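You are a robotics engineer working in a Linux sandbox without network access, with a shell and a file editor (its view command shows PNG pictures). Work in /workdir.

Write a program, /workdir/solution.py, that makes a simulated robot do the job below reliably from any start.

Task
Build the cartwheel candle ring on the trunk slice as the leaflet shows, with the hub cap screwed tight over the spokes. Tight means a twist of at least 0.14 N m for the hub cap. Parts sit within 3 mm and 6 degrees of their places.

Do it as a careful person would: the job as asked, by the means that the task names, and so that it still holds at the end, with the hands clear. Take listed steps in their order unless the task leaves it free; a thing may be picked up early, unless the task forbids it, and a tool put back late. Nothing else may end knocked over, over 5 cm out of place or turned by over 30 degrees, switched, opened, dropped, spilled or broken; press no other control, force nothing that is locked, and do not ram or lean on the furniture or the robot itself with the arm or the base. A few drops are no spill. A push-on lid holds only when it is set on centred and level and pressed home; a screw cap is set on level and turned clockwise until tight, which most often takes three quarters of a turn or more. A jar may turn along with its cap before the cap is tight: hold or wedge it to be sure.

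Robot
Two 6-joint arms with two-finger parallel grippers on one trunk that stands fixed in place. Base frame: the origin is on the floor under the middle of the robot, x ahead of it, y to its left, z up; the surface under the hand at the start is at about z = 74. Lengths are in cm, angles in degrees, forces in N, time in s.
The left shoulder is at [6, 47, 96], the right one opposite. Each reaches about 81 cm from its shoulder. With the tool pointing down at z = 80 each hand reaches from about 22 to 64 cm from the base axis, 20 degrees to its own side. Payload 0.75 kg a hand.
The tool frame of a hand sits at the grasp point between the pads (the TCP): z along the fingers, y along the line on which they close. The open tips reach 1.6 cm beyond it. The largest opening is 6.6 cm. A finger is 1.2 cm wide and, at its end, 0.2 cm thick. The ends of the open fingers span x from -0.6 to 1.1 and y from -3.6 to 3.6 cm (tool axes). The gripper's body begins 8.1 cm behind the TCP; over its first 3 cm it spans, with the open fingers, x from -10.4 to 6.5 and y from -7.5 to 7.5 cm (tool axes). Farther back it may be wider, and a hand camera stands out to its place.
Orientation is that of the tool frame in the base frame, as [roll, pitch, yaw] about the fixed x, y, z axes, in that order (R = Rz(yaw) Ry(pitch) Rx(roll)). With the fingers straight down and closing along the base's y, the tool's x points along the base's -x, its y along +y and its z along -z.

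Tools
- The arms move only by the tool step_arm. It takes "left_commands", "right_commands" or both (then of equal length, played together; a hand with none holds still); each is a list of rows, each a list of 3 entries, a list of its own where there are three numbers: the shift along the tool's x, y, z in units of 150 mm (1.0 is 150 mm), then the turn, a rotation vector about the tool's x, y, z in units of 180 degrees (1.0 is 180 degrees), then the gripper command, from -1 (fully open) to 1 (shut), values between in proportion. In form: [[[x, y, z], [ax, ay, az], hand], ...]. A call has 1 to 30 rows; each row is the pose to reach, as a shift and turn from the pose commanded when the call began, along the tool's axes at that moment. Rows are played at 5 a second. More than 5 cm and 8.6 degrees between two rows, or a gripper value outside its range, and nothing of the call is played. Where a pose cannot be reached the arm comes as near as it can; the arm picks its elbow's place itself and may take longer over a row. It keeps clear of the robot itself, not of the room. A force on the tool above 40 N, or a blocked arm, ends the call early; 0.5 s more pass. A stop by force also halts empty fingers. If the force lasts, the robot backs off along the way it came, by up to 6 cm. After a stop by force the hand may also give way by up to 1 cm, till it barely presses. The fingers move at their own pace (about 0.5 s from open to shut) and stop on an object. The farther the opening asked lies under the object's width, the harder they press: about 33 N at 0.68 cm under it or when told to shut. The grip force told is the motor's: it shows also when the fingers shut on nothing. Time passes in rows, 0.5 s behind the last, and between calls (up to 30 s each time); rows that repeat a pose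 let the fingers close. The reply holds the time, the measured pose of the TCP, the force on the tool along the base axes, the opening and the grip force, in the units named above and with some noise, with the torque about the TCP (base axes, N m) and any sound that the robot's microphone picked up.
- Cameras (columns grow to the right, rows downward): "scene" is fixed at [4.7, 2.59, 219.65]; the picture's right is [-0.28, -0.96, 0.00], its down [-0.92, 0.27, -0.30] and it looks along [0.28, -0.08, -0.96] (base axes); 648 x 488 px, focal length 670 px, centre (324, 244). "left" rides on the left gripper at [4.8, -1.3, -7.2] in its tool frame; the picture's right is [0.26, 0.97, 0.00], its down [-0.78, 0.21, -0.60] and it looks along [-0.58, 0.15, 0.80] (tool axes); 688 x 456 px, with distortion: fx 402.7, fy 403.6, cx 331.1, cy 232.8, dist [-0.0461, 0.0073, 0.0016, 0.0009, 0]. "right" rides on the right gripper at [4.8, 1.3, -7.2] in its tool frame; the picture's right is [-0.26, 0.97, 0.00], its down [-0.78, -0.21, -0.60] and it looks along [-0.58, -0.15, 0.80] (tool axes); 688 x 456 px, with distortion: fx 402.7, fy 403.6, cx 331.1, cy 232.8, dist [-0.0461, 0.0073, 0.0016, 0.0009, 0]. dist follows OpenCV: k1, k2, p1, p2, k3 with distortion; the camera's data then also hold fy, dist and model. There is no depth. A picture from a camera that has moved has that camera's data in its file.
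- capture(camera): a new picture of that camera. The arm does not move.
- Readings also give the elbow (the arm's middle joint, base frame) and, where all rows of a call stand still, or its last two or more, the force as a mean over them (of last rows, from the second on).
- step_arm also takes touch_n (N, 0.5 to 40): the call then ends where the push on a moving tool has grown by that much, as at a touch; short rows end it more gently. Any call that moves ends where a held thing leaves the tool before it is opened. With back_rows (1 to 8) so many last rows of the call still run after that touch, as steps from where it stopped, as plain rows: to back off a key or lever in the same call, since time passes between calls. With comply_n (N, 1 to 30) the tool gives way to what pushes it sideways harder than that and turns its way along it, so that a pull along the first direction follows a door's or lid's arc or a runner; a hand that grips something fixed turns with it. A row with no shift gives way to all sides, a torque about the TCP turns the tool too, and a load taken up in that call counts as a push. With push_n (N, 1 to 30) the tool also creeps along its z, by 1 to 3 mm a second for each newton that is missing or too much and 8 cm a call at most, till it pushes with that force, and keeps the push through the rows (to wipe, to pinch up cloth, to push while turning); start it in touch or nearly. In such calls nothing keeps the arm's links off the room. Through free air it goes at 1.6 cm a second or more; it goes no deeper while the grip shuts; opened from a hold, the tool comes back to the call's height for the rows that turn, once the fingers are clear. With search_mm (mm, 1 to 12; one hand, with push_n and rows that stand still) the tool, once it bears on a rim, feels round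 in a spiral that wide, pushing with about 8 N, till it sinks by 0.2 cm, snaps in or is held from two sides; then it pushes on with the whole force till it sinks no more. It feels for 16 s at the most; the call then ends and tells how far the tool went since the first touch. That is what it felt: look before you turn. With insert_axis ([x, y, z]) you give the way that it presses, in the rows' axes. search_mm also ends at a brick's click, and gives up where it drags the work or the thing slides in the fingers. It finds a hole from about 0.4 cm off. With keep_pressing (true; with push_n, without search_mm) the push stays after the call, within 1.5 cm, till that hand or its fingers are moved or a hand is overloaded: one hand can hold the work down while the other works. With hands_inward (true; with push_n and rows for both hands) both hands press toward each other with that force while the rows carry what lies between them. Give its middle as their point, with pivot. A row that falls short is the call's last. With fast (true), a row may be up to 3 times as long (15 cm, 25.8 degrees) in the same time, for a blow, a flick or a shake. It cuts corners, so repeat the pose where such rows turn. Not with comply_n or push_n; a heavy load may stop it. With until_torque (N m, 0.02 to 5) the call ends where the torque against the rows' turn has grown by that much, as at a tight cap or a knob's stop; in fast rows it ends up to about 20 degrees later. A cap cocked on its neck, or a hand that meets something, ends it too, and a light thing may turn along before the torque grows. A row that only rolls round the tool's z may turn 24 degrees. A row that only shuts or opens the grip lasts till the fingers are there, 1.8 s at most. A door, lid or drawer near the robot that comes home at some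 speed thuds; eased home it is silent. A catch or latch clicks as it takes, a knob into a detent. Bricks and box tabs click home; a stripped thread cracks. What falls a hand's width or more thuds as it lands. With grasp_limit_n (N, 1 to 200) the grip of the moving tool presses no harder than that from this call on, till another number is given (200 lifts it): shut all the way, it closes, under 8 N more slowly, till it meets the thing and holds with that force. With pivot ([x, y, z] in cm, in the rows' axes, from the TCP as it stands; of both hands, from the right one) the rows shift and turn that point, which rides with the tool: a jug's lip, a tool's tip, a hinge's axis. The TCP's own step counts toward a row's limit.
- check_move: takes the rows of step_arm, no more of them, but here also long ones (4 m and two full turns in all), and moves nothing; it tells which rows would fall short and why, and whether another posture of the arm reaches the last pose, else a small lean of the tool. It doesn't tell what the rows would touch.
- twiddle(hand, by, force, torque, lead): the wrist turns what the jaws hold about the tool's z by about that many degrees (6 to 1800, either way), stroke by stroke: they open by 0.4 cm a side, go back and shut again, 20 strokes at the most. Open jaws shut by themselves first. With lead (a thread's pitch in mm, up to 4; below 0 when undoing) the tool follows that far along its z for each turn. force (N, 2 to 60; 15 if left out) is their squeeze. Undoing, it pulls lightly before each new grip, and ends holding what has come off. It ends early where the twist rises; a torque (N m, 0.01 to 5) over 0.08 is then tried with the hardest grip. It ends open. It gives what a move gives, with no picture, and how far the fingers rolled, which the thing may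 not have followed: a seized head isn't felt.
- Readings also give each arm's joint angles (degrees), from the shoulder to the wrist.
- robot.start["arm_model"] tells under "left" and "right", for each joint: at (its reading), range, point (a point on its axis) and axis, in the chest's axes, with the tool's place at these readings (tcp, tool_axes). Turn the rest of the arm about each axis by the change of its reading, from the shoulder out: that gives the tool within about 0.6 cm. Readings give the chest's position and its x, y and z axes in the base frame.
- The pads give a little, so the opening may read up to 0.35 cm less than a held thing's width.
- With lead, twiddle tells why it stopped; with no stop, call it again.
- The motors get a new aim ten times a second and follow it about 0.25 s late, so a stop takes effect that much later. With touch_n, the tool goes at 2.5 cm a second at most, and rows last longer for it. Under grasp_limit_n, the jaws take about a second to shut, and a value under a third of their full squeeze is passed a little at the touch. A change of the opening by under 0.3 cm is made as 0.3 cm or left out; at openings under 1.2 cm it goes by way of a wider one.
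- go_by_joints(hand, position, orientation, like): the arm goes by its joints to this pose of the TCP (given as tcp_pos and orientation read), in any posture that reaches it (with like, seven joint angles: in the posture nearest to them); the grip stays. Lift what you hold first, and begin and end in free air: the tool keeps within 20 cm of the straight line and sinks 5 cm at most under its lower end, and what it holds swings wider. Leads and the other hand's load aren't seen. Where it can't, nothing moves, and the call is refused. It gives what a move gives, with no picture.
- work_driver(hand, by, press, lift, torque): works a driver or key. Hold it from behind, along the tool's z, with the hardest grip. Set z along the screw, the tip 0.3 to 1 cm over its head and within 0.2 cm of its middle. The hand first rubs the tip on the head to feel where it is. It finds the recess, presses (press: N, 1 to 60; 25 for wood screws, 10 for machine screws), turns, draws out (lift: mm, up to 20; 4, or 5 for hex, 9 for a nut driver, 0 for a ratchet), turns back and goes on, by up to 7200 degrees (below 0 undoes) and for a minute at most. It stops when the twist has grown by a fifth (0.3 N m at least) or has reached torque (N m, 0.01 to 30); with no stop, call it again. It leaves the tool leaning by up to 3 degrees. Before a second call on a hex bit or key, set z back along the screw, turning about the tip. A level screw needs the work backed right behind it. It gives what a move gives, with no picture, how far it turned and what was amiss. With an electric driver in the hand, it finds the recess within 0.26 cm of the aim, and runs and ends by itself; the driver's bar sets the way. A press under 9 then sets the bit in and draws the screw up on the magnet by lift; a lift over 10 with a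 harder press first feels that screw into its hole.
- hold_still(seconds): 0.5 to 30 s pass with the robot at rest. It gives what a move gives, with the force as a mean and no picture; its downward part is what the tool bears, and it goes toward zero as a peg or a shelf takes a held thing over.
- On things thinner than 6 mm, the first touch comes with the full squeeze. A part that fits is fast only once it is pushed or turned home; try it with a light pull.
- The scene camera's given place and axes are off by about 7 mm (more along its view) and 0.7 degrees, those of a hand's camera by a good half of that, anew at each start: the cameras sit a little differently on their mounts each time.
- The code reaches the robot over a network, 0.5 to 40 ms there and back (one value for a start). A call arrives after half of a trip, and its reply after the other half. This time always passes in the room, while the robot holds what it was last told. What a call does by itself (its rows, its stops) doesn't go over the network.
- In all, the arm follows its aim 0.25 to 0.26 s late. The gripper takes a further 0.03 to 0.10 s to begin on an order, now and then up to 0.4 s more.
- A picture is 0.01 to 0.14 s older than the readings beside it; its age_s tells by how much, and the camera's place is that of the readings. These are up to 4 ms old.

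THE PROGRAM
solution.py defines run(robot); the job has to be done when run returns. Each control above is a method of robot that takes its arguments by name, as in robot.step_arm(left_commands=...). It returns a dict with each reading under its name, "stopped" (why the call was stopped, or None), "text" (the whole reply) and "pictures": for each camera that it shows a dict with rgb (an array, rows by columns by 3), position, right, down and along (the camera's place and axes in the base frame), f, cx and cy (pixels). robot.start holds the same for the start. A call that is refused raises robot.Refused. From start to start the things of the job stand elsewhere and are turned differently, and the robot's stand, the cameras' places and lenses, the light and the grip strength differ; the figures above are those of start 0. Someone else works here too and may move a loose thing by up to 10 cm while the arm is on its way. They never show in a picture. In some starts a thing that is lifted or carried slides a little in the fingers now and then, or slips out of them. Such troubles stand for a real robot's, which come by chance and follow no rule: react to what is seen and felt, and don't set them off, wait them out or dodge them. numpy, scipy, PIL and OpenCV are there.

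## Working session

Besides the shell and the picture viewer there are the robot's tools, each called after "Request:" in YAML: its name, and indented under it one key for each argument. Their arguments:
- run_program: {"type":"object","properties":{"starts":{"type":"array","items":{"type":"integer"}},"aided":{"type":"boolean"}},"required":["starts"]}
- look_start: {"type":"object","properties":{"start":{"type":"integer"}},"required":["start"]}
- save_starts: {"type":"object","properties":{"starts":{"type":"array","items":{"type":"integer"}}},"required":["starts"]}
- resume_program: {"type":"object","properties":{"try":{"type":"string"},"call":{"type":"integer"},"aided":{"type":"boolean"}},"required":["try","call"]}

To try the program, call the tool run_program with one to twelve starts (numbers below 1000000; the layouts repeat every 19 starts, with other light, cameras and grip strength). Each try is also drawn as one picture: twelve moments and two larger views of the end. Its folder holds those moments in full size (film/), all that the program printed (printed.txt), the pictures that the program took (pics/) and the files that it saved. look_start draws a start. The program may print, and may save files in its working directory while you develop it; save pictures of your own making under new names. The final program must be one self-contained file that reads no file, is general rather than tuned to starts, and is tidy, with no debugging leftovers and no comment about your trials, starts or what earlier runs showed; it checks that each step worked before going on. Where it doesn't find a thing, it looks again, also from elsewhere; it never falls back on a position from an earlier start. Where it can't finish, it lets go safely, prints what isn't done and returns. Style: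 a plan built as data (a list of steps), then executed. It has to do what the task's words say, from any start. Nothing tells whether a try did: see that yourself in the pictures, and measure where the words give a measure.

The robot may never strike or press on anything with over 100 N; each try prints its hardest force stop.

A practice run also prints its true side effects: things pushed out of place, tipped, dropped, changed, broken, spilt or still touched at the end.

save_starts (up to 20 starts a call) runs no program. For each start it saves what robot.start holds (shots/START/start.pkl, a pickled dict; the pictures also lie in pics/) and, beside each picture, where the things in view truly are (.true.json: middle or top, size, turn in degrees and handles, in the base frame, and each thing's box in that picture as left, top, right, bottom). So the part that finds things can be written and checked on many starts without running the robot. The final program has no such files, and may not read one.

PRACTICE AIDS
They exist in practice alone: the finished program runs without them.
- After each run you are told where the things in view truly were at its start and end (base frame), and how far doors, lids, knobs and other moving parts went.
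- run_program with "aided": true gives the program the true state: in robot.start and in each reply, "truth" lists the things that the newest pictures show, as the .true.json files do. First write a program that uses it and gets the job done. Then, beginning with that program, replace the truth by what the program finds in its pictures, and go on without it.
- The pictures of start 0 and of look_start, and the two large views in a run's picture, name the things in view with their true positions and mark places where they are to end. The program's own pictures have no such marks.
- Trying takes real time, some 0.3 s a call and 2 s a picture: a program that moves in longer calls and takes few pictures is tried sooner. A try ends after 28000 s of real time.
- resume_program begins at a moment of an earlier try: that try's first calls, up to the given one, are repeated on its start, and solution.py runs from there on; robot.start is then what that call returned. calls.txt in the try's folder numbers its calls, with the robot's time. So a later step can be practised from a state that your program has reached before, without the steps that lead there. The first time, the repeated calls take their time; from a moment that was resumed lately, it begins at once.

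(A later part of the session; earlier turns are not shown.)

Request:
run_program:
  starts: [3002,3003,3004,3005,3006,3007,3008,3009,3010,3011,3012,3013]

```text
start 3002: the program ran to its end; ended at 1065 s after 667 calls; force stops 0; side effects: none; picture: runs/047_start3002/film.png
truly, at the start (base frame, cm): trunk slice middle [44.0, -5.4, 77.5], turned 1.0 degrees; rim piece middle [28.2, 26.9, 76.0], turned -4.0 degrees; red candle middle [50.1, -55.9, 77.6], turned -132.0 degrees; rim piece middle [39.5, 25.2, 76.0], turned 0.0 degrees; red candle middle [39.6, -50.1, 77.6], turned -131.0 degrees; rim piece middle [54.8, 24.3, 76.0], turned 11.0 degrees; red candle middle [55.0, -26.7, 77.6], turned -114.0 degrees; wheel spoke middle [25.6, -27.0, 74.6], turned -175.0 degrees; wheel spoke middle [42.2, -30.7, 74.6], turned 91.0 degrees; wheel spoke middle [35.1, -36.8, 74.6], turned -110.0 degrees; wheel spoke middle [48.6, -34.7, 74.6], turned -112.0 degrees; wheel spoke middle [27.2, -39.5, 74.6], turned 55.0 degrees; wheel spoke middle [63.7, -47.2, 74.6], turned -1.0 degrees; hub cap middle [67.6, -37.3, 75.3], turned 157.0 degrees; leaflet middle [73.2, -0.8, 87.3], turned -88.0 degrees
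truly, at the end (base frame, cm): trunk slice middle [37.7, -1.5, 77.5], turned 7.0 degrees; rim piece middle [30.3, -7.0, 79.4], turned -143.0 degrees; red candle middle [36.4, 10.2, 83.2], turned -96.0 degrees; rim piece middle [36.6, 7.8, 79.4], turned 97.0 degrees; red candle middle [48.6, -6.1, 83.2], turned -74.0 degrees; rim piece middle [46.3, -5.1, 79.4], turned -23.0 degrees; red candle middle [28.2, -8.5, 83.2], turned -62.0 degrees; wheel spoke middle [44.4, -0.6, 79.0], turned 7.0 degrees; wheel spoke middle [35.1, -7.6, 79.0], turned 67.0 degrees; wheel spoke middle [33.7, 4.0, 79.0], turned -54.0 degrees; wheel spoke middle [31.0, -2.2, 79.0], turned -173.0 degrees; wheel spoke middle [41.8, -6.8, 79.0], turned -53.0 degrees; wheel spoke middle [40.4, 4.8, 79.0], turned 67.0 degrees; hub cap middle [37.7, -1.5, 81.0], turned -165.0 degrees
fit rim piece 1 of 3: the left arm was stopped: stopped in row 6 (left hand): the held thing left the tool; the commanded pose is now the measured one
the candle ring is built

start 3003: the program ran to its end; ended at 834 s after 529 calls; force stops 0; side effects: none; picture: runs/047_start3003/film.png
truly, at the start (base frame, cm): trunk slice middle [44.7, 0.2, 77.5], turned -95.0 degrees; rim piece middle [32.5, 35.3, 76.0], turned -2.0 degrees; red candle middle [48.5, -40.5, 77.6], turned -51.0 degrees; rim piece middle [46.2, 34.1, 76.0], turned -6.0 degrees; red candle middle [40.7, -39.6, 77.6], turned -70.0 degrees; rim piece middle [63.0, 33.3, 76.0], turned -174.0 degrees; red candle middle [58.5, -26.6, 77.6], turned -63.0 degrees; wheel spoke middle [33.8, -22.2, 74.6], turned 143.0 degrees; wheel spoke middle [49.3, -48.9, 74.6], turned 73.0 degrees; wheel spoke middle [67.1, -21.6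, 74.6], turned -94.0 degrees; wheel spoke middle [72.6, -32.5, 74.6], turned 65.0 degrees; wheel spoke middle [32.6, -46.6, 74.6], turned -134.0 degrees; wheel spoke middle [38.4, -33.4, 74.6], turned -2.0 degrees; hub cap middle [60.2, -47.1, 75.3], turned 169.0 degrees
truly, at the end (base frame, cm): trunk slice middle [41.5, -4.1, 77.5], turned -93.0 degrees; rim piece middle [50.8, -4.6, 79.4], turned -3.0 degrees; red candle middle [36.2, 6.5, 83.2], turned -39.0 degrees; rim piece middle [36.3, -11.9, 79.4], turned -123.0 degrees; red candle middle [53.3, -4.8, 83.2], turned 17.0 degrees; rim piece middle [37.3, 4.3, 79.4], turned 117.0 degrees; red candle middle [35.0, -14.0, 83.2], turned -36.0 degrees; wheel spoke middle [35.4, -7.1, 79.0], turned -154.0 degrees; wheel spoke middle [47.2, -7.8, 79.0], turned -33.0 degrees; wheel spoke middle [41.9, 2.7, 79.0], turned -93.0 degrees; wheel spoke middle [47.6, -1.0, 79.0], turned 27.0 degrees; wheel spoke middle [35.8, -0.3, 79.0], turned 146.0 degrees; wheel spoke middle [41.1, -10.8, 79.0], turned 86.0 degrees; hub cap middle [41.5, -4.1, 81.0], turned -146.0 degrees
the candle ring is built

start 3004: the program ran to its end; ended at 791 s after 503 calls; force stops 0; side effects: none; picture: runs/047_start3004/film.png
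truly, at the start (base frame, cm): trunk slice middle [38.0, 6.4, 77.5], turned 178.0 degrees; rim piece middle [27.4, 41.2, 76.0], turned -176.0 degrees; red candle middle [26.6, -20.2, 77.6], turned 134.0 degrees; rim piece middle [38.5, 39.5, 76.0], turned -3.0 degrees; red candle middle [51.0, -33.3, 77.6], turned -99.0 degrees; rim piece middle [53.8, 36.2, 76.0], turned -19.0 degrees; red candle middle [34.1, -28.7, 77.6], turned 142.0 degrees; wheel spoke middle [39.5, -13.8, 74.6], turned 9.0 degrees; wheel spoke middle [40.7, -36.2, 74.6], turned -168.0 degrees; wheel spoke middle [52.3, -14.7, 74.6], turned 151.0 degrees; wheel spoke middle [62.8, -37.7, 74.6], turned -122.0 degrees; wheel spoke middle [41.1, -23.6, 74.6], turned -16.0 degrees; wheel spoke middle [54.3, -28.4, 74.6], turned 168.0 degrees; hub cap middle [27.5, -46.0, 75.3], turned 6.0 degrees; leaflet middle [74.6, 10.3, 87.3], turned -87.0 degrees
truly, at the end (base frame, cm): trunk slice middle [35.5, 0.1, 77.5], turned -180.0 degrees; rim piece middle [27.4, 4.8, 79.4], turned 150.0 degrees; red candle middle [35.4, -11.8, 83.2], turned 134.0 degrees; rim piece middle [43.6, 4.8, 79.4], turned 30.0 degrees; red candle middle [45.8, 6.0, 83.2], turned -21.0 degrees; rim piece middle [35.5, -9.2, 79.4], turned -90.0 degrees; red candle middle [25.3, 6.0, 83.2], turned -173.0 degrees; wheel spoke middle [32.1, -5.7, 79.0], turned 60.0 degrees; wheel spoke middle [38.9, -5.7, 79.0], turned -60.0 degrees; wheel spoke middle [28.7, 0.1, 79.0], turned 180.0 degrees; wheel spoke middle [32.1, 6.0, 79.0], turned -60.0 degrees; wheel spoke middle [39.0, 6.0, 79.0], turned 60.0 degrees; wheel spoke middle [42.3, 0.1, 79.0], turned 0.0 degrees; hub cap middle [35.5, 0.1, 80.9], turned 68.0 degrees
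the candle ring is built

start 3005: the program ran to its end; ended at 970 s after 608 calls; force stops 0; side effects: none; picture: runs/047_start3005/film.png
truly, at the start (base frame, cm): trunk slice middle [49.3, -9.6, 77.5], turned -92.0 degrees; rim piece middle [33.6, 20.8, 76.0], turned 0.0 degrees; red candle middle [27.8, -15.4, 77.6], turned -78.0 degrees; rim piece middle [46.9, 26.3, 76.0], turned 0.0 degrees; red candle middle [45.9, -56.6, 77.6], turned -62.0 degrees; rim piece middle [62.7, 28.4, 76.0], turned 7.0 degrees; red candle middle [40.4, -35.8, 77.6], turned -159.0 degrees; wheel spoke middle [45.5, -29.9, 74.6], turned -161.0 degrees; wheel spoke middle [36.5, -57.9, 74.6], turned 76.0 degrees; wheel spoke middle [47.2, -40.2, 74.6], turned 117.0 degrees; wheel spoke middle [32.5, -35.6, 74.6], turned -108.0 degrees; wheel spoke middle [59.7, -29.2, 74.6], turned -10.0 degrees; wheel spoke middle [55.3, -54.2, 74.6], turned -82.0 degrees; hub cap middle [71.4, -37.5, 75.3], turned -140.0 degrees
truly, at the end (base frame, cm): trunk slice middle [43.2, -3.6, 77.5], turned -87.0 degrees; rim piece middle [38.2, 4.2, 79.4], turned 123.0 degrees; red candle middle [37.9, -14.1, 83.2], turned -92.0 degrees; rim piece middle [39.0, -11.8, 79.4], turned -117.0 degrees; red candle middle [55.1, -3.0, 83.2], turned -149.0 degrees; rim piece middle [52.6, -3.1, 79.4], turned 3.0 degrees; red candle middle [36.9, 6.4, 83.2], turned -172.0 degrees; wheel spoke middle [37.6, -7.2, 79.0], turned -147.0 degrees; wheel spoke middle [49.0, 0.1, 79.0], turned 33.0 degrees; wheel spoke middle [37.2, -0.5, 79.0], turned 152.0 degrees; wheel spoke middle [49.3, -6.6, 79.0], turned -27.0 degrees; wheel spoke middle [43.6, -10.4, 79.0], turned 93.0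 degrees; wheel spoke middle [42.9, 3.2, 79.0], turned 93.0 degrees; hub cap middle [43.2, -3.6, 81.0], turned 73.0 degrees
the candle ring is built

start 3006: the program ran to its end; ended at 1498 s after 861 calls; force stops 0; side effects: none; picture: runs/047_start3006/film.png
truly, at the start (base frame, cm): trunk slice middle [52.4, 5.6, 77.5], turned -93.0 degrees; rim piece middle [34.1, 35.4, 76.0], turned 3.0 degrees; red candle middle [48.4, -34.1, 77.6], turned -173.0 degrees; rim piece middle [44.6, 39.3, 76.0], turned -2.0 degrees; red candle middle [51.0, -24.5, 77.6], turned -125.0 degrees; rim piece middle [65.9, 40.5, 76.0], turned -25.0 degrees; red candle middle [67.0, -40.3, 77.6], turned 67.0 degrees; wheel spoke middle [30.5, -7.1, 74.6], turned 103.0 degrees; wheel spoke middle [37.8, -18.7, 74.6], turned -79.0 degrees; wheel spoke middle [36.6, -33.8, 74.6], turned -33.0 degrees; wheel spoke middle [28.8, -26.9, 74.6], turned 102.0 degrees; wheel spoke middle [44.3, -17.7, 74.6], turned -126.0 degrees; wheel spoke middle [58.0, -18.5, 74.6], turned -99.0 degrees; hub cap middle [56.4, -37.4, 75.3], turned -85.0 degrees
truly, at the end (base frame, cm): trunk slice middle [36.7, 0.3, 77.5], turned -91.0 degrees; rim piece middle [32.1, 8.5, 79.4], turned 119.0 degrees; red candle middle [30.9, 10.7, 83.2], turned -100.0 degrees; rim piece middle [31.9, -7.6, 79.4], turned -121.0 degrees; red candle middle [30.6, -9.7, 83.2], turned -96.0 degrees; rim piece middle [46.0, 0.2, 79.4], turned -1.0 degrees; red candle middle [48.5, 0.2, 83.2], turned 111.0 degrees; wheel spoke middle [36.8, 7.1, 79.0], turned -91.0 degrees; wheel spoke middle [30.8, -2.9, 79.0], turned 29.0 degrees; wheel spoke middle [42.5, -3.1, 79.0], turned -31.0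 degrees; wheel spoke middle [30.9, 3.9, 79.0], turned 149.0 degrees; wheel spoke middle [36.6, -6.4, 79.0], turned -91.0 degrees; wheel spoke middle [42.6, 3.7, 79.0], turned -151.0 degrees; hub cap middle [36.7, 0.3, 80.9], turned -47.0 degrees
fit rim piece 3 of 3: the left arm was stopped: stopped in row 6 (left hand): the held thing left the tool; the commanded pose is now the measured one
fit spoke 1 of 6: the spoke does not go into its seat
fit spoke 6 of 6: the spoke has slipped too far to reach its seat
the candle ring is built

start 3007: the program ran to its end; ended at 952 s after 594 calls; force stops 0; side effects: none; picture: runs/047_start3007/film.png
truly, at the start (base frame, cm): trunk slice middle [51.1, 1.6, 77.5], turned -87.0 degrees; rim piece middle [33.6, 34.2, 76.0], turned 2.0 degrees; red candle middle [51.6, -44.9, 77.6], turned 102.0 degrees; rim piece middle [44.5, 31.6, 76.0], turned -3.0 degrees; red candle middle [37.6, -38.0, 77.6], turned -101.0 degrees; rim piece middle [61.4, 31.8, 76.0], turned -14.0 degrees; red candle middle [45.8, -40.3, 77.6], turned -165.0 degrees; wheel spoke middle [37.7, -26.1, 74.6], turned -99.0 degrees; wheel spoke middle [50.3, -23.8, 74.6], turned 137.0 degrees; wheel spoke middle [31.0, -26.9, 74.6], turned 97.0 degrees; wheel spoke middle [54.5, -33.5, 74.6], turned -167.0 degrees; wheel spoke middle [42.9, -50.6, 74.6], turned 26.0 degrees; wheel spoke middle [67.7, -24.7, 74.6], turned -151.0 degrees; hub cap middle [71.5, -41.6, 75.3], turned 2.0 degrees
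truly, at the end (base frame, cm): trunk slice middle [41.4, -2.0, 77.5], turned -84.0 degrees; rim piece middle [50.6, -1.0, 79.4], turned 6.0 degrees; red candle middle [34.4, 7.7, 83.2], turned 168.0 degrees; rim piece middle [35.9, 5.6, 79.4], turned 126.0 degrees; red candle middle [36.6, -12.8, 83.2], turned -66.0 degrees; rim piece middle [37.6, -10.4, 79.4], turned -114.0 degrees; red candle middle [53.2, -0.7, 83.2], turned 82.0 degrees; wheel spoke middle [35.9, -5.9, 79.0], turned -144.0 degrees; wheel spoke middle [35.3, 0.8, 79.0], turned 156.0 degrees; wheel spoke middle [47.6, -4.7, 79.0], turned -24.0 degrees; wheel spoke middle [42.1, -8.7, 79.0], turned -84.0 degrees; wheel spoke middle [40.7, 4.8, 79.0], turned 96.0 degrees; wheel spoke middle [46.9, 2.0, 79.0], turned -144.0 degrees; hub cap middle [41.4, -2.0, 80.9], turned -152.0 degrees
the candle ring is built

start 3008: the program ran to its end; ended at 1084 s after 669 calls; force stops 0; side effects: none; picture: runs/047_start3008/film.png
truly, at the start (base frame, cm): trunk slice middle [38.6, 5.6, 77.5], turned 179.0 degrees; rim piece middle [29.3, 37.9, 76.0], turned 1.0 degrees; red candle middle [29.4, -13.8, 77.6], turned -164.0 degrees; rim piece middle [40.9, 40.9, 76.0], turned 4.0 degrees; red candle middle [56.5, -28.8, 77.6], turned -34.0 degrees; rim piece middle [56.6, 45.2, 76.0], turned 13.0 degrees; red candle middle [66.3, -32.3, 77.6], turned -46.0 degrees; wheel spoke middle [34.3, -19.9, 74.6], turned -83.0 degrees; wheel spoke middle [26.5, -23.3, 74.6], turned 133.0 degrees; wheel spoke middle [39.1, -43.3, 74.6], turned 7.0 degrees; wheel spoke middle [31.1, -33.9, 74.6], turned -127.0 degrees; wheel spoke middle [63.8, -46.8, 74.6], turned -156.0 degrees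; wheel spoke middle [42.5, -20.0, 74.6], turned 65.0 degrees; hub cap middle [50.9, -18.2, 75.3], turned 0.0 degrees; leaflet middle [73.7, 5.1, 87.3], turned -85.0 degrees
truly, at the end (base frame, cm): trunk slice middle [35.2, -1.4, 77.5], turned -180.0 degrees; rim piece middle [43.3, 3.3, 79.4], turned 30.0 degrees; red candle middle [35.4, -13.1, 83.2], turned 177.0 degrees; rim piece middle [27.2, 3.3, 79.4], turned 150.0 degrees; red candle middle [25.0, 4.6, 83.2], turned 27.0 degrees; rim piece middle [35.3, -10.6, 79.4], turned -90.0 degrees; red candle middle [45.5, 4.6, 83.2], turned -16.0 degrees; wheel spoke middle [31.9, -7.2, 79.0], turned -119.0 degrees; wheel spoke middle [38.6, 4.6, 79.0], turned 60.0 degrees; wheel spoke middle [31.8, 4.6, 79.0], turned 120.0 degrees; wheel spoke middle [28.5, -1.3, 79.0], turned 180.0 degrees; wheel spoke middle [42.1, -1.3, 79.0], turned -180.0 degrees; wheel spoke middle [38.7, -7.1, 79.0], turned 120.0 degrees; hub cap middle [35.2, -1.4, 80.9], turned 31.0 degrees
fit spoke 5 of 6: the spoke has been moved
tighten the hub cap: the right arm was stopped: stopped in row 2 (right hand): the held thing left the tool; the commanded pose is now the measured one
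the candle ring is built

start 3009: the program ran to its end; ended at 1094 s after 690 calls; force stops 0; side effects: none; picture: runs/047_start3009/film.png
truly, at the start (base frame, cm): trunk slice middle [41.9, -6.7, 77.5], turned -16.0 degrees; rim piece middle [27.5, 29.3, 76.0], turned 1.0 degrees; red candle middle [26.5, -29.1, 77.6], turned -23.0 degrees; rim piece middle [39.1, 28.0, 76.0], turned -8.0 degrees; red candle middle [58.6, -29.2, 77.6], turned 7.0 degrees; rim piece middle [57.3, 28.7, 76.0], turned -25.0 degrees; red candle middle [23.8, -34.2, 77.6], turned 172.0 degrees; wheel spoke middle [28.6, -47.4, 74.6], turned -98.0 degrees; wheel spoke middle [39.6, -29.8, 74.6], turned -178.0 degrees; wheel spoke middle [32.5, -41.9, 74.6], turned -86.0 degrees; wheel spoke middle [44.0, -47.9, 74.6], turned -2.0 degrees; wheel spoke middle [48.6, -37.0, 74.6], turned -43.0 degrees; wheel spoke middle [67.6, -33.8, 74.6], turned 16.0 degrees; hub cap middle [67.8, -44.1, 75.3], turned -136.0 degrees; leaflet middle [75.5, -8.3, 87.3], turned -92.0 degrees
truly, at the end (base frame, cm): trunk slice middle [37.5, -0.1, 77.5], turned -13.0 degrees; rim piece middle [44.3, -6.4, 79.4], turned -43.0 degrees; red candle middle [46.2, -8.0, 83.2], turned -21.0 degrees; rim piece middle [39.6, 9.0, 79.4], turned 77.0 degrees; red candle middle [26.2, -3.5, 83.2], turned 54.0 degrees; rim piece middle [28.6, -2.8, 79.4], turned -163.0 degrees; red candle middle [40.2, 11.5, 83.2], turned 52.0 degrees; wheel spoke middle [44.2, -1.6, 79.0], turned -13.0 degrees; wheel spoke middle [32.9, -4.9, 79.0], turned -133.0 degrees; wheel spoke middle [35.5, 6.4, 79.0], turned -73.0 degrees; wheel spoke middle [39.5, -6.5, 79.0], turned 107.0 degrees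; wheel spoke middle [30.9, 1.4, 79.0], turned -13.0 degrees; wheel spoke middle [42.2, 5.0, 79.0], turned 47.0 degrees; hub cap middle [37.5, -0.1, 81.0], turned -64.0 degrees
fit rim piece 3 of 3: the rim piece has slipped too far to reach its seat
fit rim piece 3 of 3: the rim piece has slipped too far to reach its seat
the candle ring is built

start 3010: the program ran to its end; ended at 1081 s after 650 calls; force stops 1, the hardest at 40 N; side effects: none; picture: runs/047_start3010/film.png
truly, at the start (base frame, cm): trunk slice middle [44.1, 3.9, 77.5], turned 5.0 degrees; rim piece middle [28.3, 39.5, 76.0], turned 176.0 degrees; red candle middle [23.4, -33.5, 77.6], turned 128.0 degrees; rim piece middle [40.1, 38.9, 76.0], turned 3.0 degrees; red candle middle [53.6, -41.6, 77.6], turned -41.0 degrees; rim piece middle [52.3, 43.7, 76.0], turned 172.0 degrees; red candle middle [37.6, -35.7, 77.6], turned -152.0 degrees; wheel spoke middle [23.4, -21.8, 74.6], turned 79.0 degrees; wheel spoke middle [28.4, -28.9, 74.6], turned -105.0 degrees; wheel spoke middle [43.7, -23.6, 74.6], turned -101.0 degrees; wheel spoke middle [29.8, -41.4, 74.6], turned -116.0 degrees; wheel spoke middle [51.4, -28.7, 74.6], turned -125.0 degrees; wheel spoke middle [69.0, -37.1, 74.6], turned 149.0 degrees; hub cap middle [64.4, -24.0, 75.3], turned 13.0 degrees; leaflet middle [73.7, 6.9, 87.3], turned -88.0 degrees
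truly, at the end (base frame, cm): trunk slice middle [37.1, -1.8, 77.5], turned 0.0 degrees; rim piece middle [45.2, -6.5, 79.4], turned -30.0 degrees; red candle middle [26.9, -7.6, 83.2], turned 139.0 degrees; rim piece middle [29.1, -6.4, 79.4], turned -150.0 degrees; red candle middle [37.1, 10.1, 83.2], turned -24.0 degrees; rim piece middle [37.1, 7.5, 79.4], turned 90.0 degrees; red candle middle [47.4, -7.7, 83.2], turned -122.0 degrees; wheel spoke middle [40.5, -7.7, 79.0], turned 121.0 degrees; wheel spoke middle [33.7, 4.1, 79.0], turned -60.0 degrees; wheel spoke middle [33.7, -7.6, 79.0], turned -120.0 degrees; wheel spoke middle [30.3, -1.8, 79.0], turned 180.0 degrees; wheel spoke middle [40.4, 4.0, 79.0], turned -120.0 degrees; wheel spoke middle [43.8, -1.8, 79.0], turned -180.0 degrees; hub cap middle [37.1, -1.8, 81.0], turned -12.0 degrees
fit spoke 5 of 6: the spoke has been moved
fit spoke 6 of 6: the spoke is not in the fingers
the candle ring is built

start 3011: the program ran to its end; ended at 1535 s after 971 calls; force stops 0; side effects: none; picture: runs/047_start3011/film.png
truly, at the start (base frame, cm): trunk slice middle [53.0, -10.0, 77.5], turned -90.0 degrees; rim piece middle [38.1, 24.8, 76.0], turned 1.0 degrees; red candle middle [39.9, -48.8, 77.6], turned 43.0 degrees; rim piece middle [52.5, 23.3, 76.0], turned -6.0 degrees; red candle middle [62.6, -41.4, 77.6], turned 174.0 degrees; rim piece middle [64.6, 23.1, 76.0], turned 4.0 degrees; red candle middle [71.1, -30.3, 77.6], turned 31.0 degrees; wheel spoke middle [45.2, -62.8, 74.6], turned -166.0 degrees; wheel spoke middle [68.0, -36.8, 74.6], turned -175.0 degrees; wheel spoke middle [34.2, -7.5, 74.6], turned 86.0 degrees; wheel spoke middle [61.0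, -31.3, 74.6], turned 18.0 degrees; wheel spoke middle [55.2, -55.5, 74.6], turned 3.0 degrees; wheel spoke middle [46.8, -32.0, 74.6], turned 62.0 degrees; hub cap middle [37.8, -40.1, 75.3], turned 82.0 degrees
truly, at the end (base frame, cm): trunk slice middle [40.6, -2.6, 77.5], turned -108.0 degrees; rim piece middle [38.6, 6.6, 79.4], turned 102.0 degrees; red candle middle [31.9, -10.6, 83.2], turned 100.0 degrees; rim piece middle [33.7, -8.8, 79.4], turned -137.0 degrees; red candle middle [38.1, 9.1, 83.2], turned 0.0 degrees; rim piece middle [49.5, -5.3, 79.4], turned -17.0 degrees; red candle middle [51.9, -6.0, 83.2], turned 56.0 degrees; wheel spoke middle [42.7, 3.9, 79.0], turned 73.0 degrees; wheel spoke middle [45.2, -7.5, 79.0], turned 133.0 degrees; wheel spoke middle [36.1, 2.5, 79.0], turned 132.0 degrees; wheel spoke middle [38.6, -9.0, 79.0], turned 72.0 degrees; wheel spoke middle [47.2, -1.0, 79.0], turned 13.0 degrees; wheel spoke middle [34.0, -4.0, 79.0], turned 12.0 degrees; hub cap middle [40.6, -2.6, 81.0], turned 130.0 degrees
fit rim piece 3 of 3: the rim piece has been moved
fit spoke 2 of 6: the spoke does not go into its seat
fit spoke 5 of 6: the spoke is not to be made out in the fingers
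fit spoke 5 of 6: the spoke does not sit right
the candle ring is built

start 3012: the program ran to its end; ended at 1007 s after 615 calls; force stops 0; side effects: none; picture: runs/047_start3012/film.png
truly, at the start (base frame, cm): trunk slice middle [52.3, 4.2, 77.5], turned -89.0 degrees; rim piece middle [32.6, 34.6, 76.0], turned -5.0 degrees; red candle middle [40.8, -24.0, 77.6], turned 63.0 degrees; rim piece middle [45.9, 38.2, 76.0], turned -7.0 degrees; red candle middle [36.6, -16.6, 77.6], turned -86.0 degrees; rim piece middle [62.7, 40.8, 76.0], turned 172.0 degrees; red candle middle [42.8, -31.7, 77.6], turned 56.0 degrees; wheel spoke middle [32.6, -25.9, 74.6], turned 42.0 degrees; wheel spoke middle [66.5, -23.4, 74.6], turned 160.0 degrees; wheel spoke middle [30.0, -4.3, 74.6], turned 54.0 degrees; wheel spoke middle [45.4, -14.8, 74.6], turned -179.0 degrees; wheel spoke middle [76.8, -37.4, 74.6], turned 142.0 degrees; wheel spoke middle [47.9, -44.7, 74.6], turned 46.0 degrees; hub cap middle [53.6, -22.1, 75.3], turned 106.0 degrees
truly, at the end (base frame, cm): trunk slice middle [41.4, -2.2, 77.5], turned -91.0 degrees; rim piece middle [36.6, -10.2, 79.4], turned -121.0 degrees; red candle middle [35.4, -12.4, 83.2], turned 91.0 degrees; rim piece middle [50.7, -2.4, 79.4], turned -1.0 degrees; rim piece middle [36.9, 5.9, 79.4], turned 119.0 degrees; red candle middle [35.7, 8.2, 83.2], turned 130.0 degrees; wheel spoke middle [47.2, -5.7, 79.0], turned -31.0 degrees; wheel spoke middle [47.4, 1.1, 79.0], turned -151.0 degrees; wheel spoke middle [41.3, -8.9, 79.0], turned -91.0 degrees; wheel spoke middle [35.5, -5.4, 79.0], turned 29.0 degrees; wheel spoke middle [41.5, 4.6, 79.0], turned 89.0 degrees; wheel spoke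 middle [35.6, 1.3, 79.0], turned 149.0 degrees; hub cap middle [41.4, -2.2, 81.0], turned 139.0 degrees
fit spoke 4 of 6: the spoke is not to be made out in the fingers
the candle ring is built

start 3013: the program ran to its end; ended at 927 s after 560 calls; force stops 0; side effects: none; picture: runs/047_start3013/film.png
truly, at the start (base frame, cm): trunk slice middle [48.0, -10.0, 77.5], turned -90.0 degrees; rim piece middle [34.4, 24.3, 76.0], turned -1.0 degrees; red candle middle [50.5, -56.0, 77.6], turned -122.0 degrees; rim piece middle [45.2, 19.6, 76.0], turned 3.0 degrees; red candle middle [43.5, -41.4, 77.6], turned 85.0 degrees; rim piece middle [61.4, 25.9, 76.0], turned -174.0 degrees; red candle middle [47.0, -50.1, 77.6], turned 108.0 degrees; wheel spoke middle [32.1, -37.6, 74.6], turned 98.0 degrees; wheel spoke middle [29.6, -8.7, 74.6], turned -86.0 degrees; wheel spoke middle [36.5, -48.4, 74.6], turned -4.0 degrees; wheel spoke middle [68.7, -39.4, 74.6], turned -143.0 degrees; wheel spoke middle [63.4, -58.4, 74.6], turned 126.0 degrees; wheel spoke middle [54.4, -40.4, 74.6], turned -42.0 degrees; hub cap middle [40.4, -55.9, 75.3], turned -10.0 degrees
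truly, at the end (base frame, cm): trunk slice middle [42.0, -2.7, 77.5], turned -89.0 degrees; rim piece middle [37.5, -10.8, 79.4], turned -119.0 degrees; red candle middle [36.0, 7.5, 83.2], turned -46.0 degrees; rim piece middle [51.4, -2.6, 79.4], turned 1.0 degrees; red candle middle [36.3, -13.1, 83.2], turned 116.0 degrees; rim piece middle [37.3, 5.3, 79.4], turned 121.0 degrees; red candle middle [53.9, -2.5, 83.2], turned -41.0 degrees; wheel spoke middle [36.1, 0.6, 79.0], turned 151.0 degrees; wheel spoke middle [42.0, 4.0, 79.0], turned 91.0 degrees; wheel spoke middle [42.2, -9.4, 79.0], turned 91.0 degrees; wheel spoke middle [47.9, 0.8, 79.0], turned -149.0 degrees; wheel spoke middle [48.0, -6.0, 79.0], turned 151.0 degrees; wheel spoke middle [36.2, -6.2, 79.0], turned 31.0 degrees; hub cap middle [42.0, -2.7, 81.0], turned 61.0 degrees
the candle ring is built
```

View /workdir/runs/047_start3012/film.png

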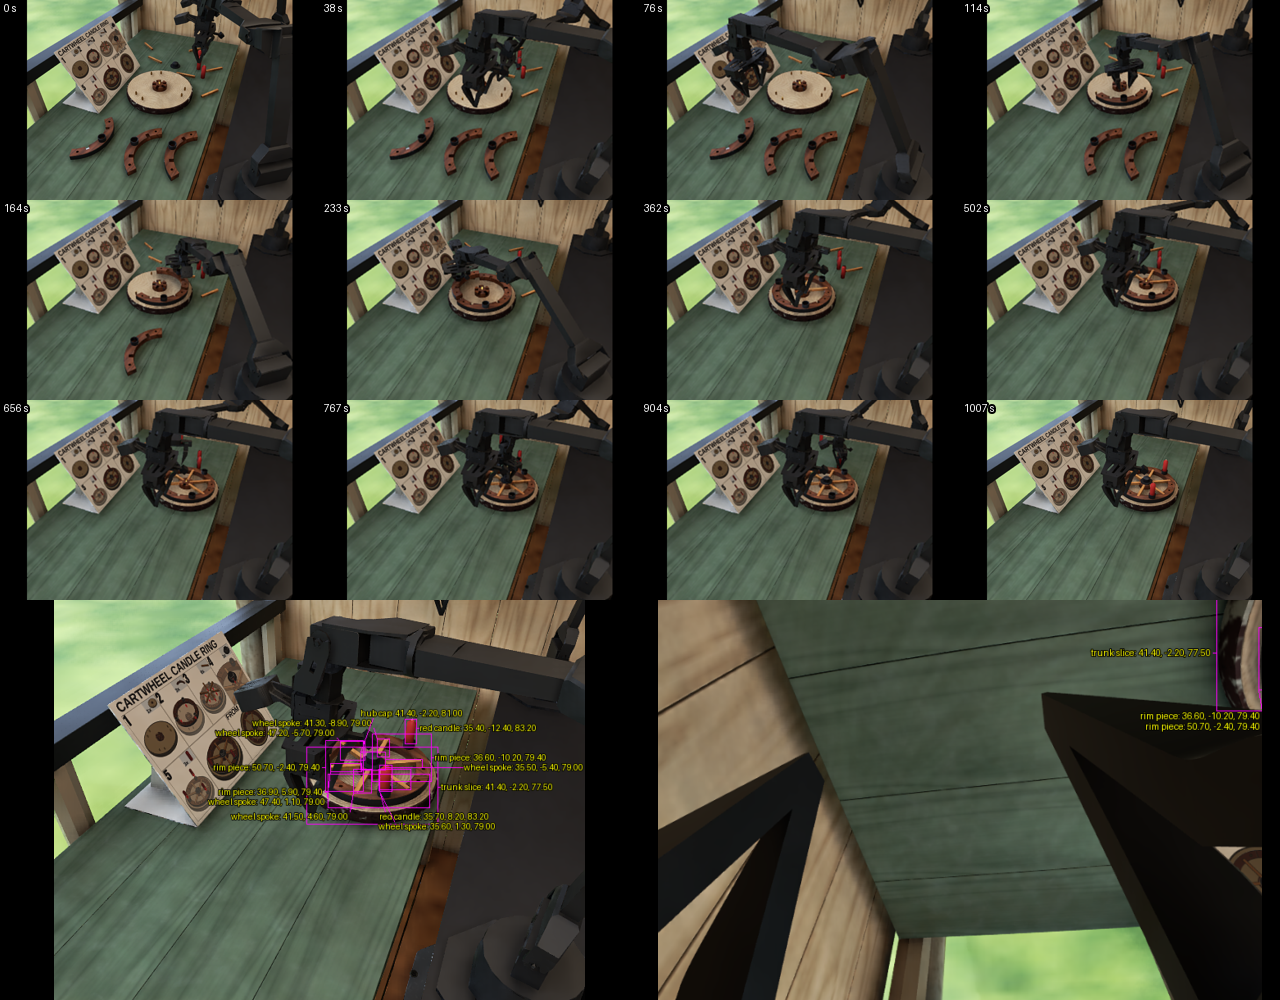

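```bash
cd /workdir; ls runs/047_start3012 runs/047_start3012/film; ls runs/047_start3012/pics | tail -8; echo; grep -n -i "force\|stopped" runs/047_start3010/calls.txt | cut -c1-260 | head -20; echo; for s in 3002 3003 3004 3005 3006 3007 3008 3009 3010 3011 3012 3013; do echo $s $(grep -c -i "torque" runs/047_start$s/calls.txt); done; grep -i torque runs/047_start3008/calls.txt | cut -c1-300
```

```text
runs/047_start3012:
calls.txt
film
film.png
pics
printed.txt
solution.py

runs/047_start3012/film:
00_0s.png
01_38s.png
02_76s.png
03_114s.png
04_164s.png
05_233s.png
06_362s.png
07_502s.png
08_656s.png
09_767s.png
10_904s.png
11_1007s.png
664_right.json
664_right.png
666_right.json
666_right.png
668_right.json
668_right.png
671_right.json
671_right.png


3002 0
3003 0
3004 0
3005 0
3006 0
3007 0
3008 0
3009 0
3010 0
3011 0
3012 0
3013 0
```

```bash
cd /workdir && python3 - <<'E'
from PIL import Image
import glob
fs=sorted(glob.glob('runs/047_start3012/pics/*_right.png'),key=lambda f:int(f.split('/')[-1].split('_')[0]))[-4:]
im=Image.new('RGB',(688*2,456*2))
for i,f in enumerate(fs): im.paste(Image.open(f),(688*(i%2),456*(i//2)))
im.save('tmp/a.png'); print(fs)
E
sed -n '1,4p;500,506p' runs/047_start3010/calls.txt | cut -c1-250; cat runs/047_start3010/printed.txt
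```

```text
['runs/047_start3012/pics/664_right.png', 'runs/047_start3012/pics/666_right.png', 'runs/047_start3012/pics/668_right.png', 'runs/047_start3012/pics/671_right.png']
1 1.3 s go_by_joints
2 2.9 s go_by_joints
3 6.1 s step_arm
4 6.1 s capture
500 818.0 s step_arm
501 819.7 s step_arm
502 819.7 s capture
503 824.2 s step_arm
504 824.2 s capture
505 825.6 s step_arm
506 825.6 s capture
fit spoke 5 of 6: the spoke has been moved
fit spoke 6 of 6: the spoke is not in the fingers
the candle ring is built
```

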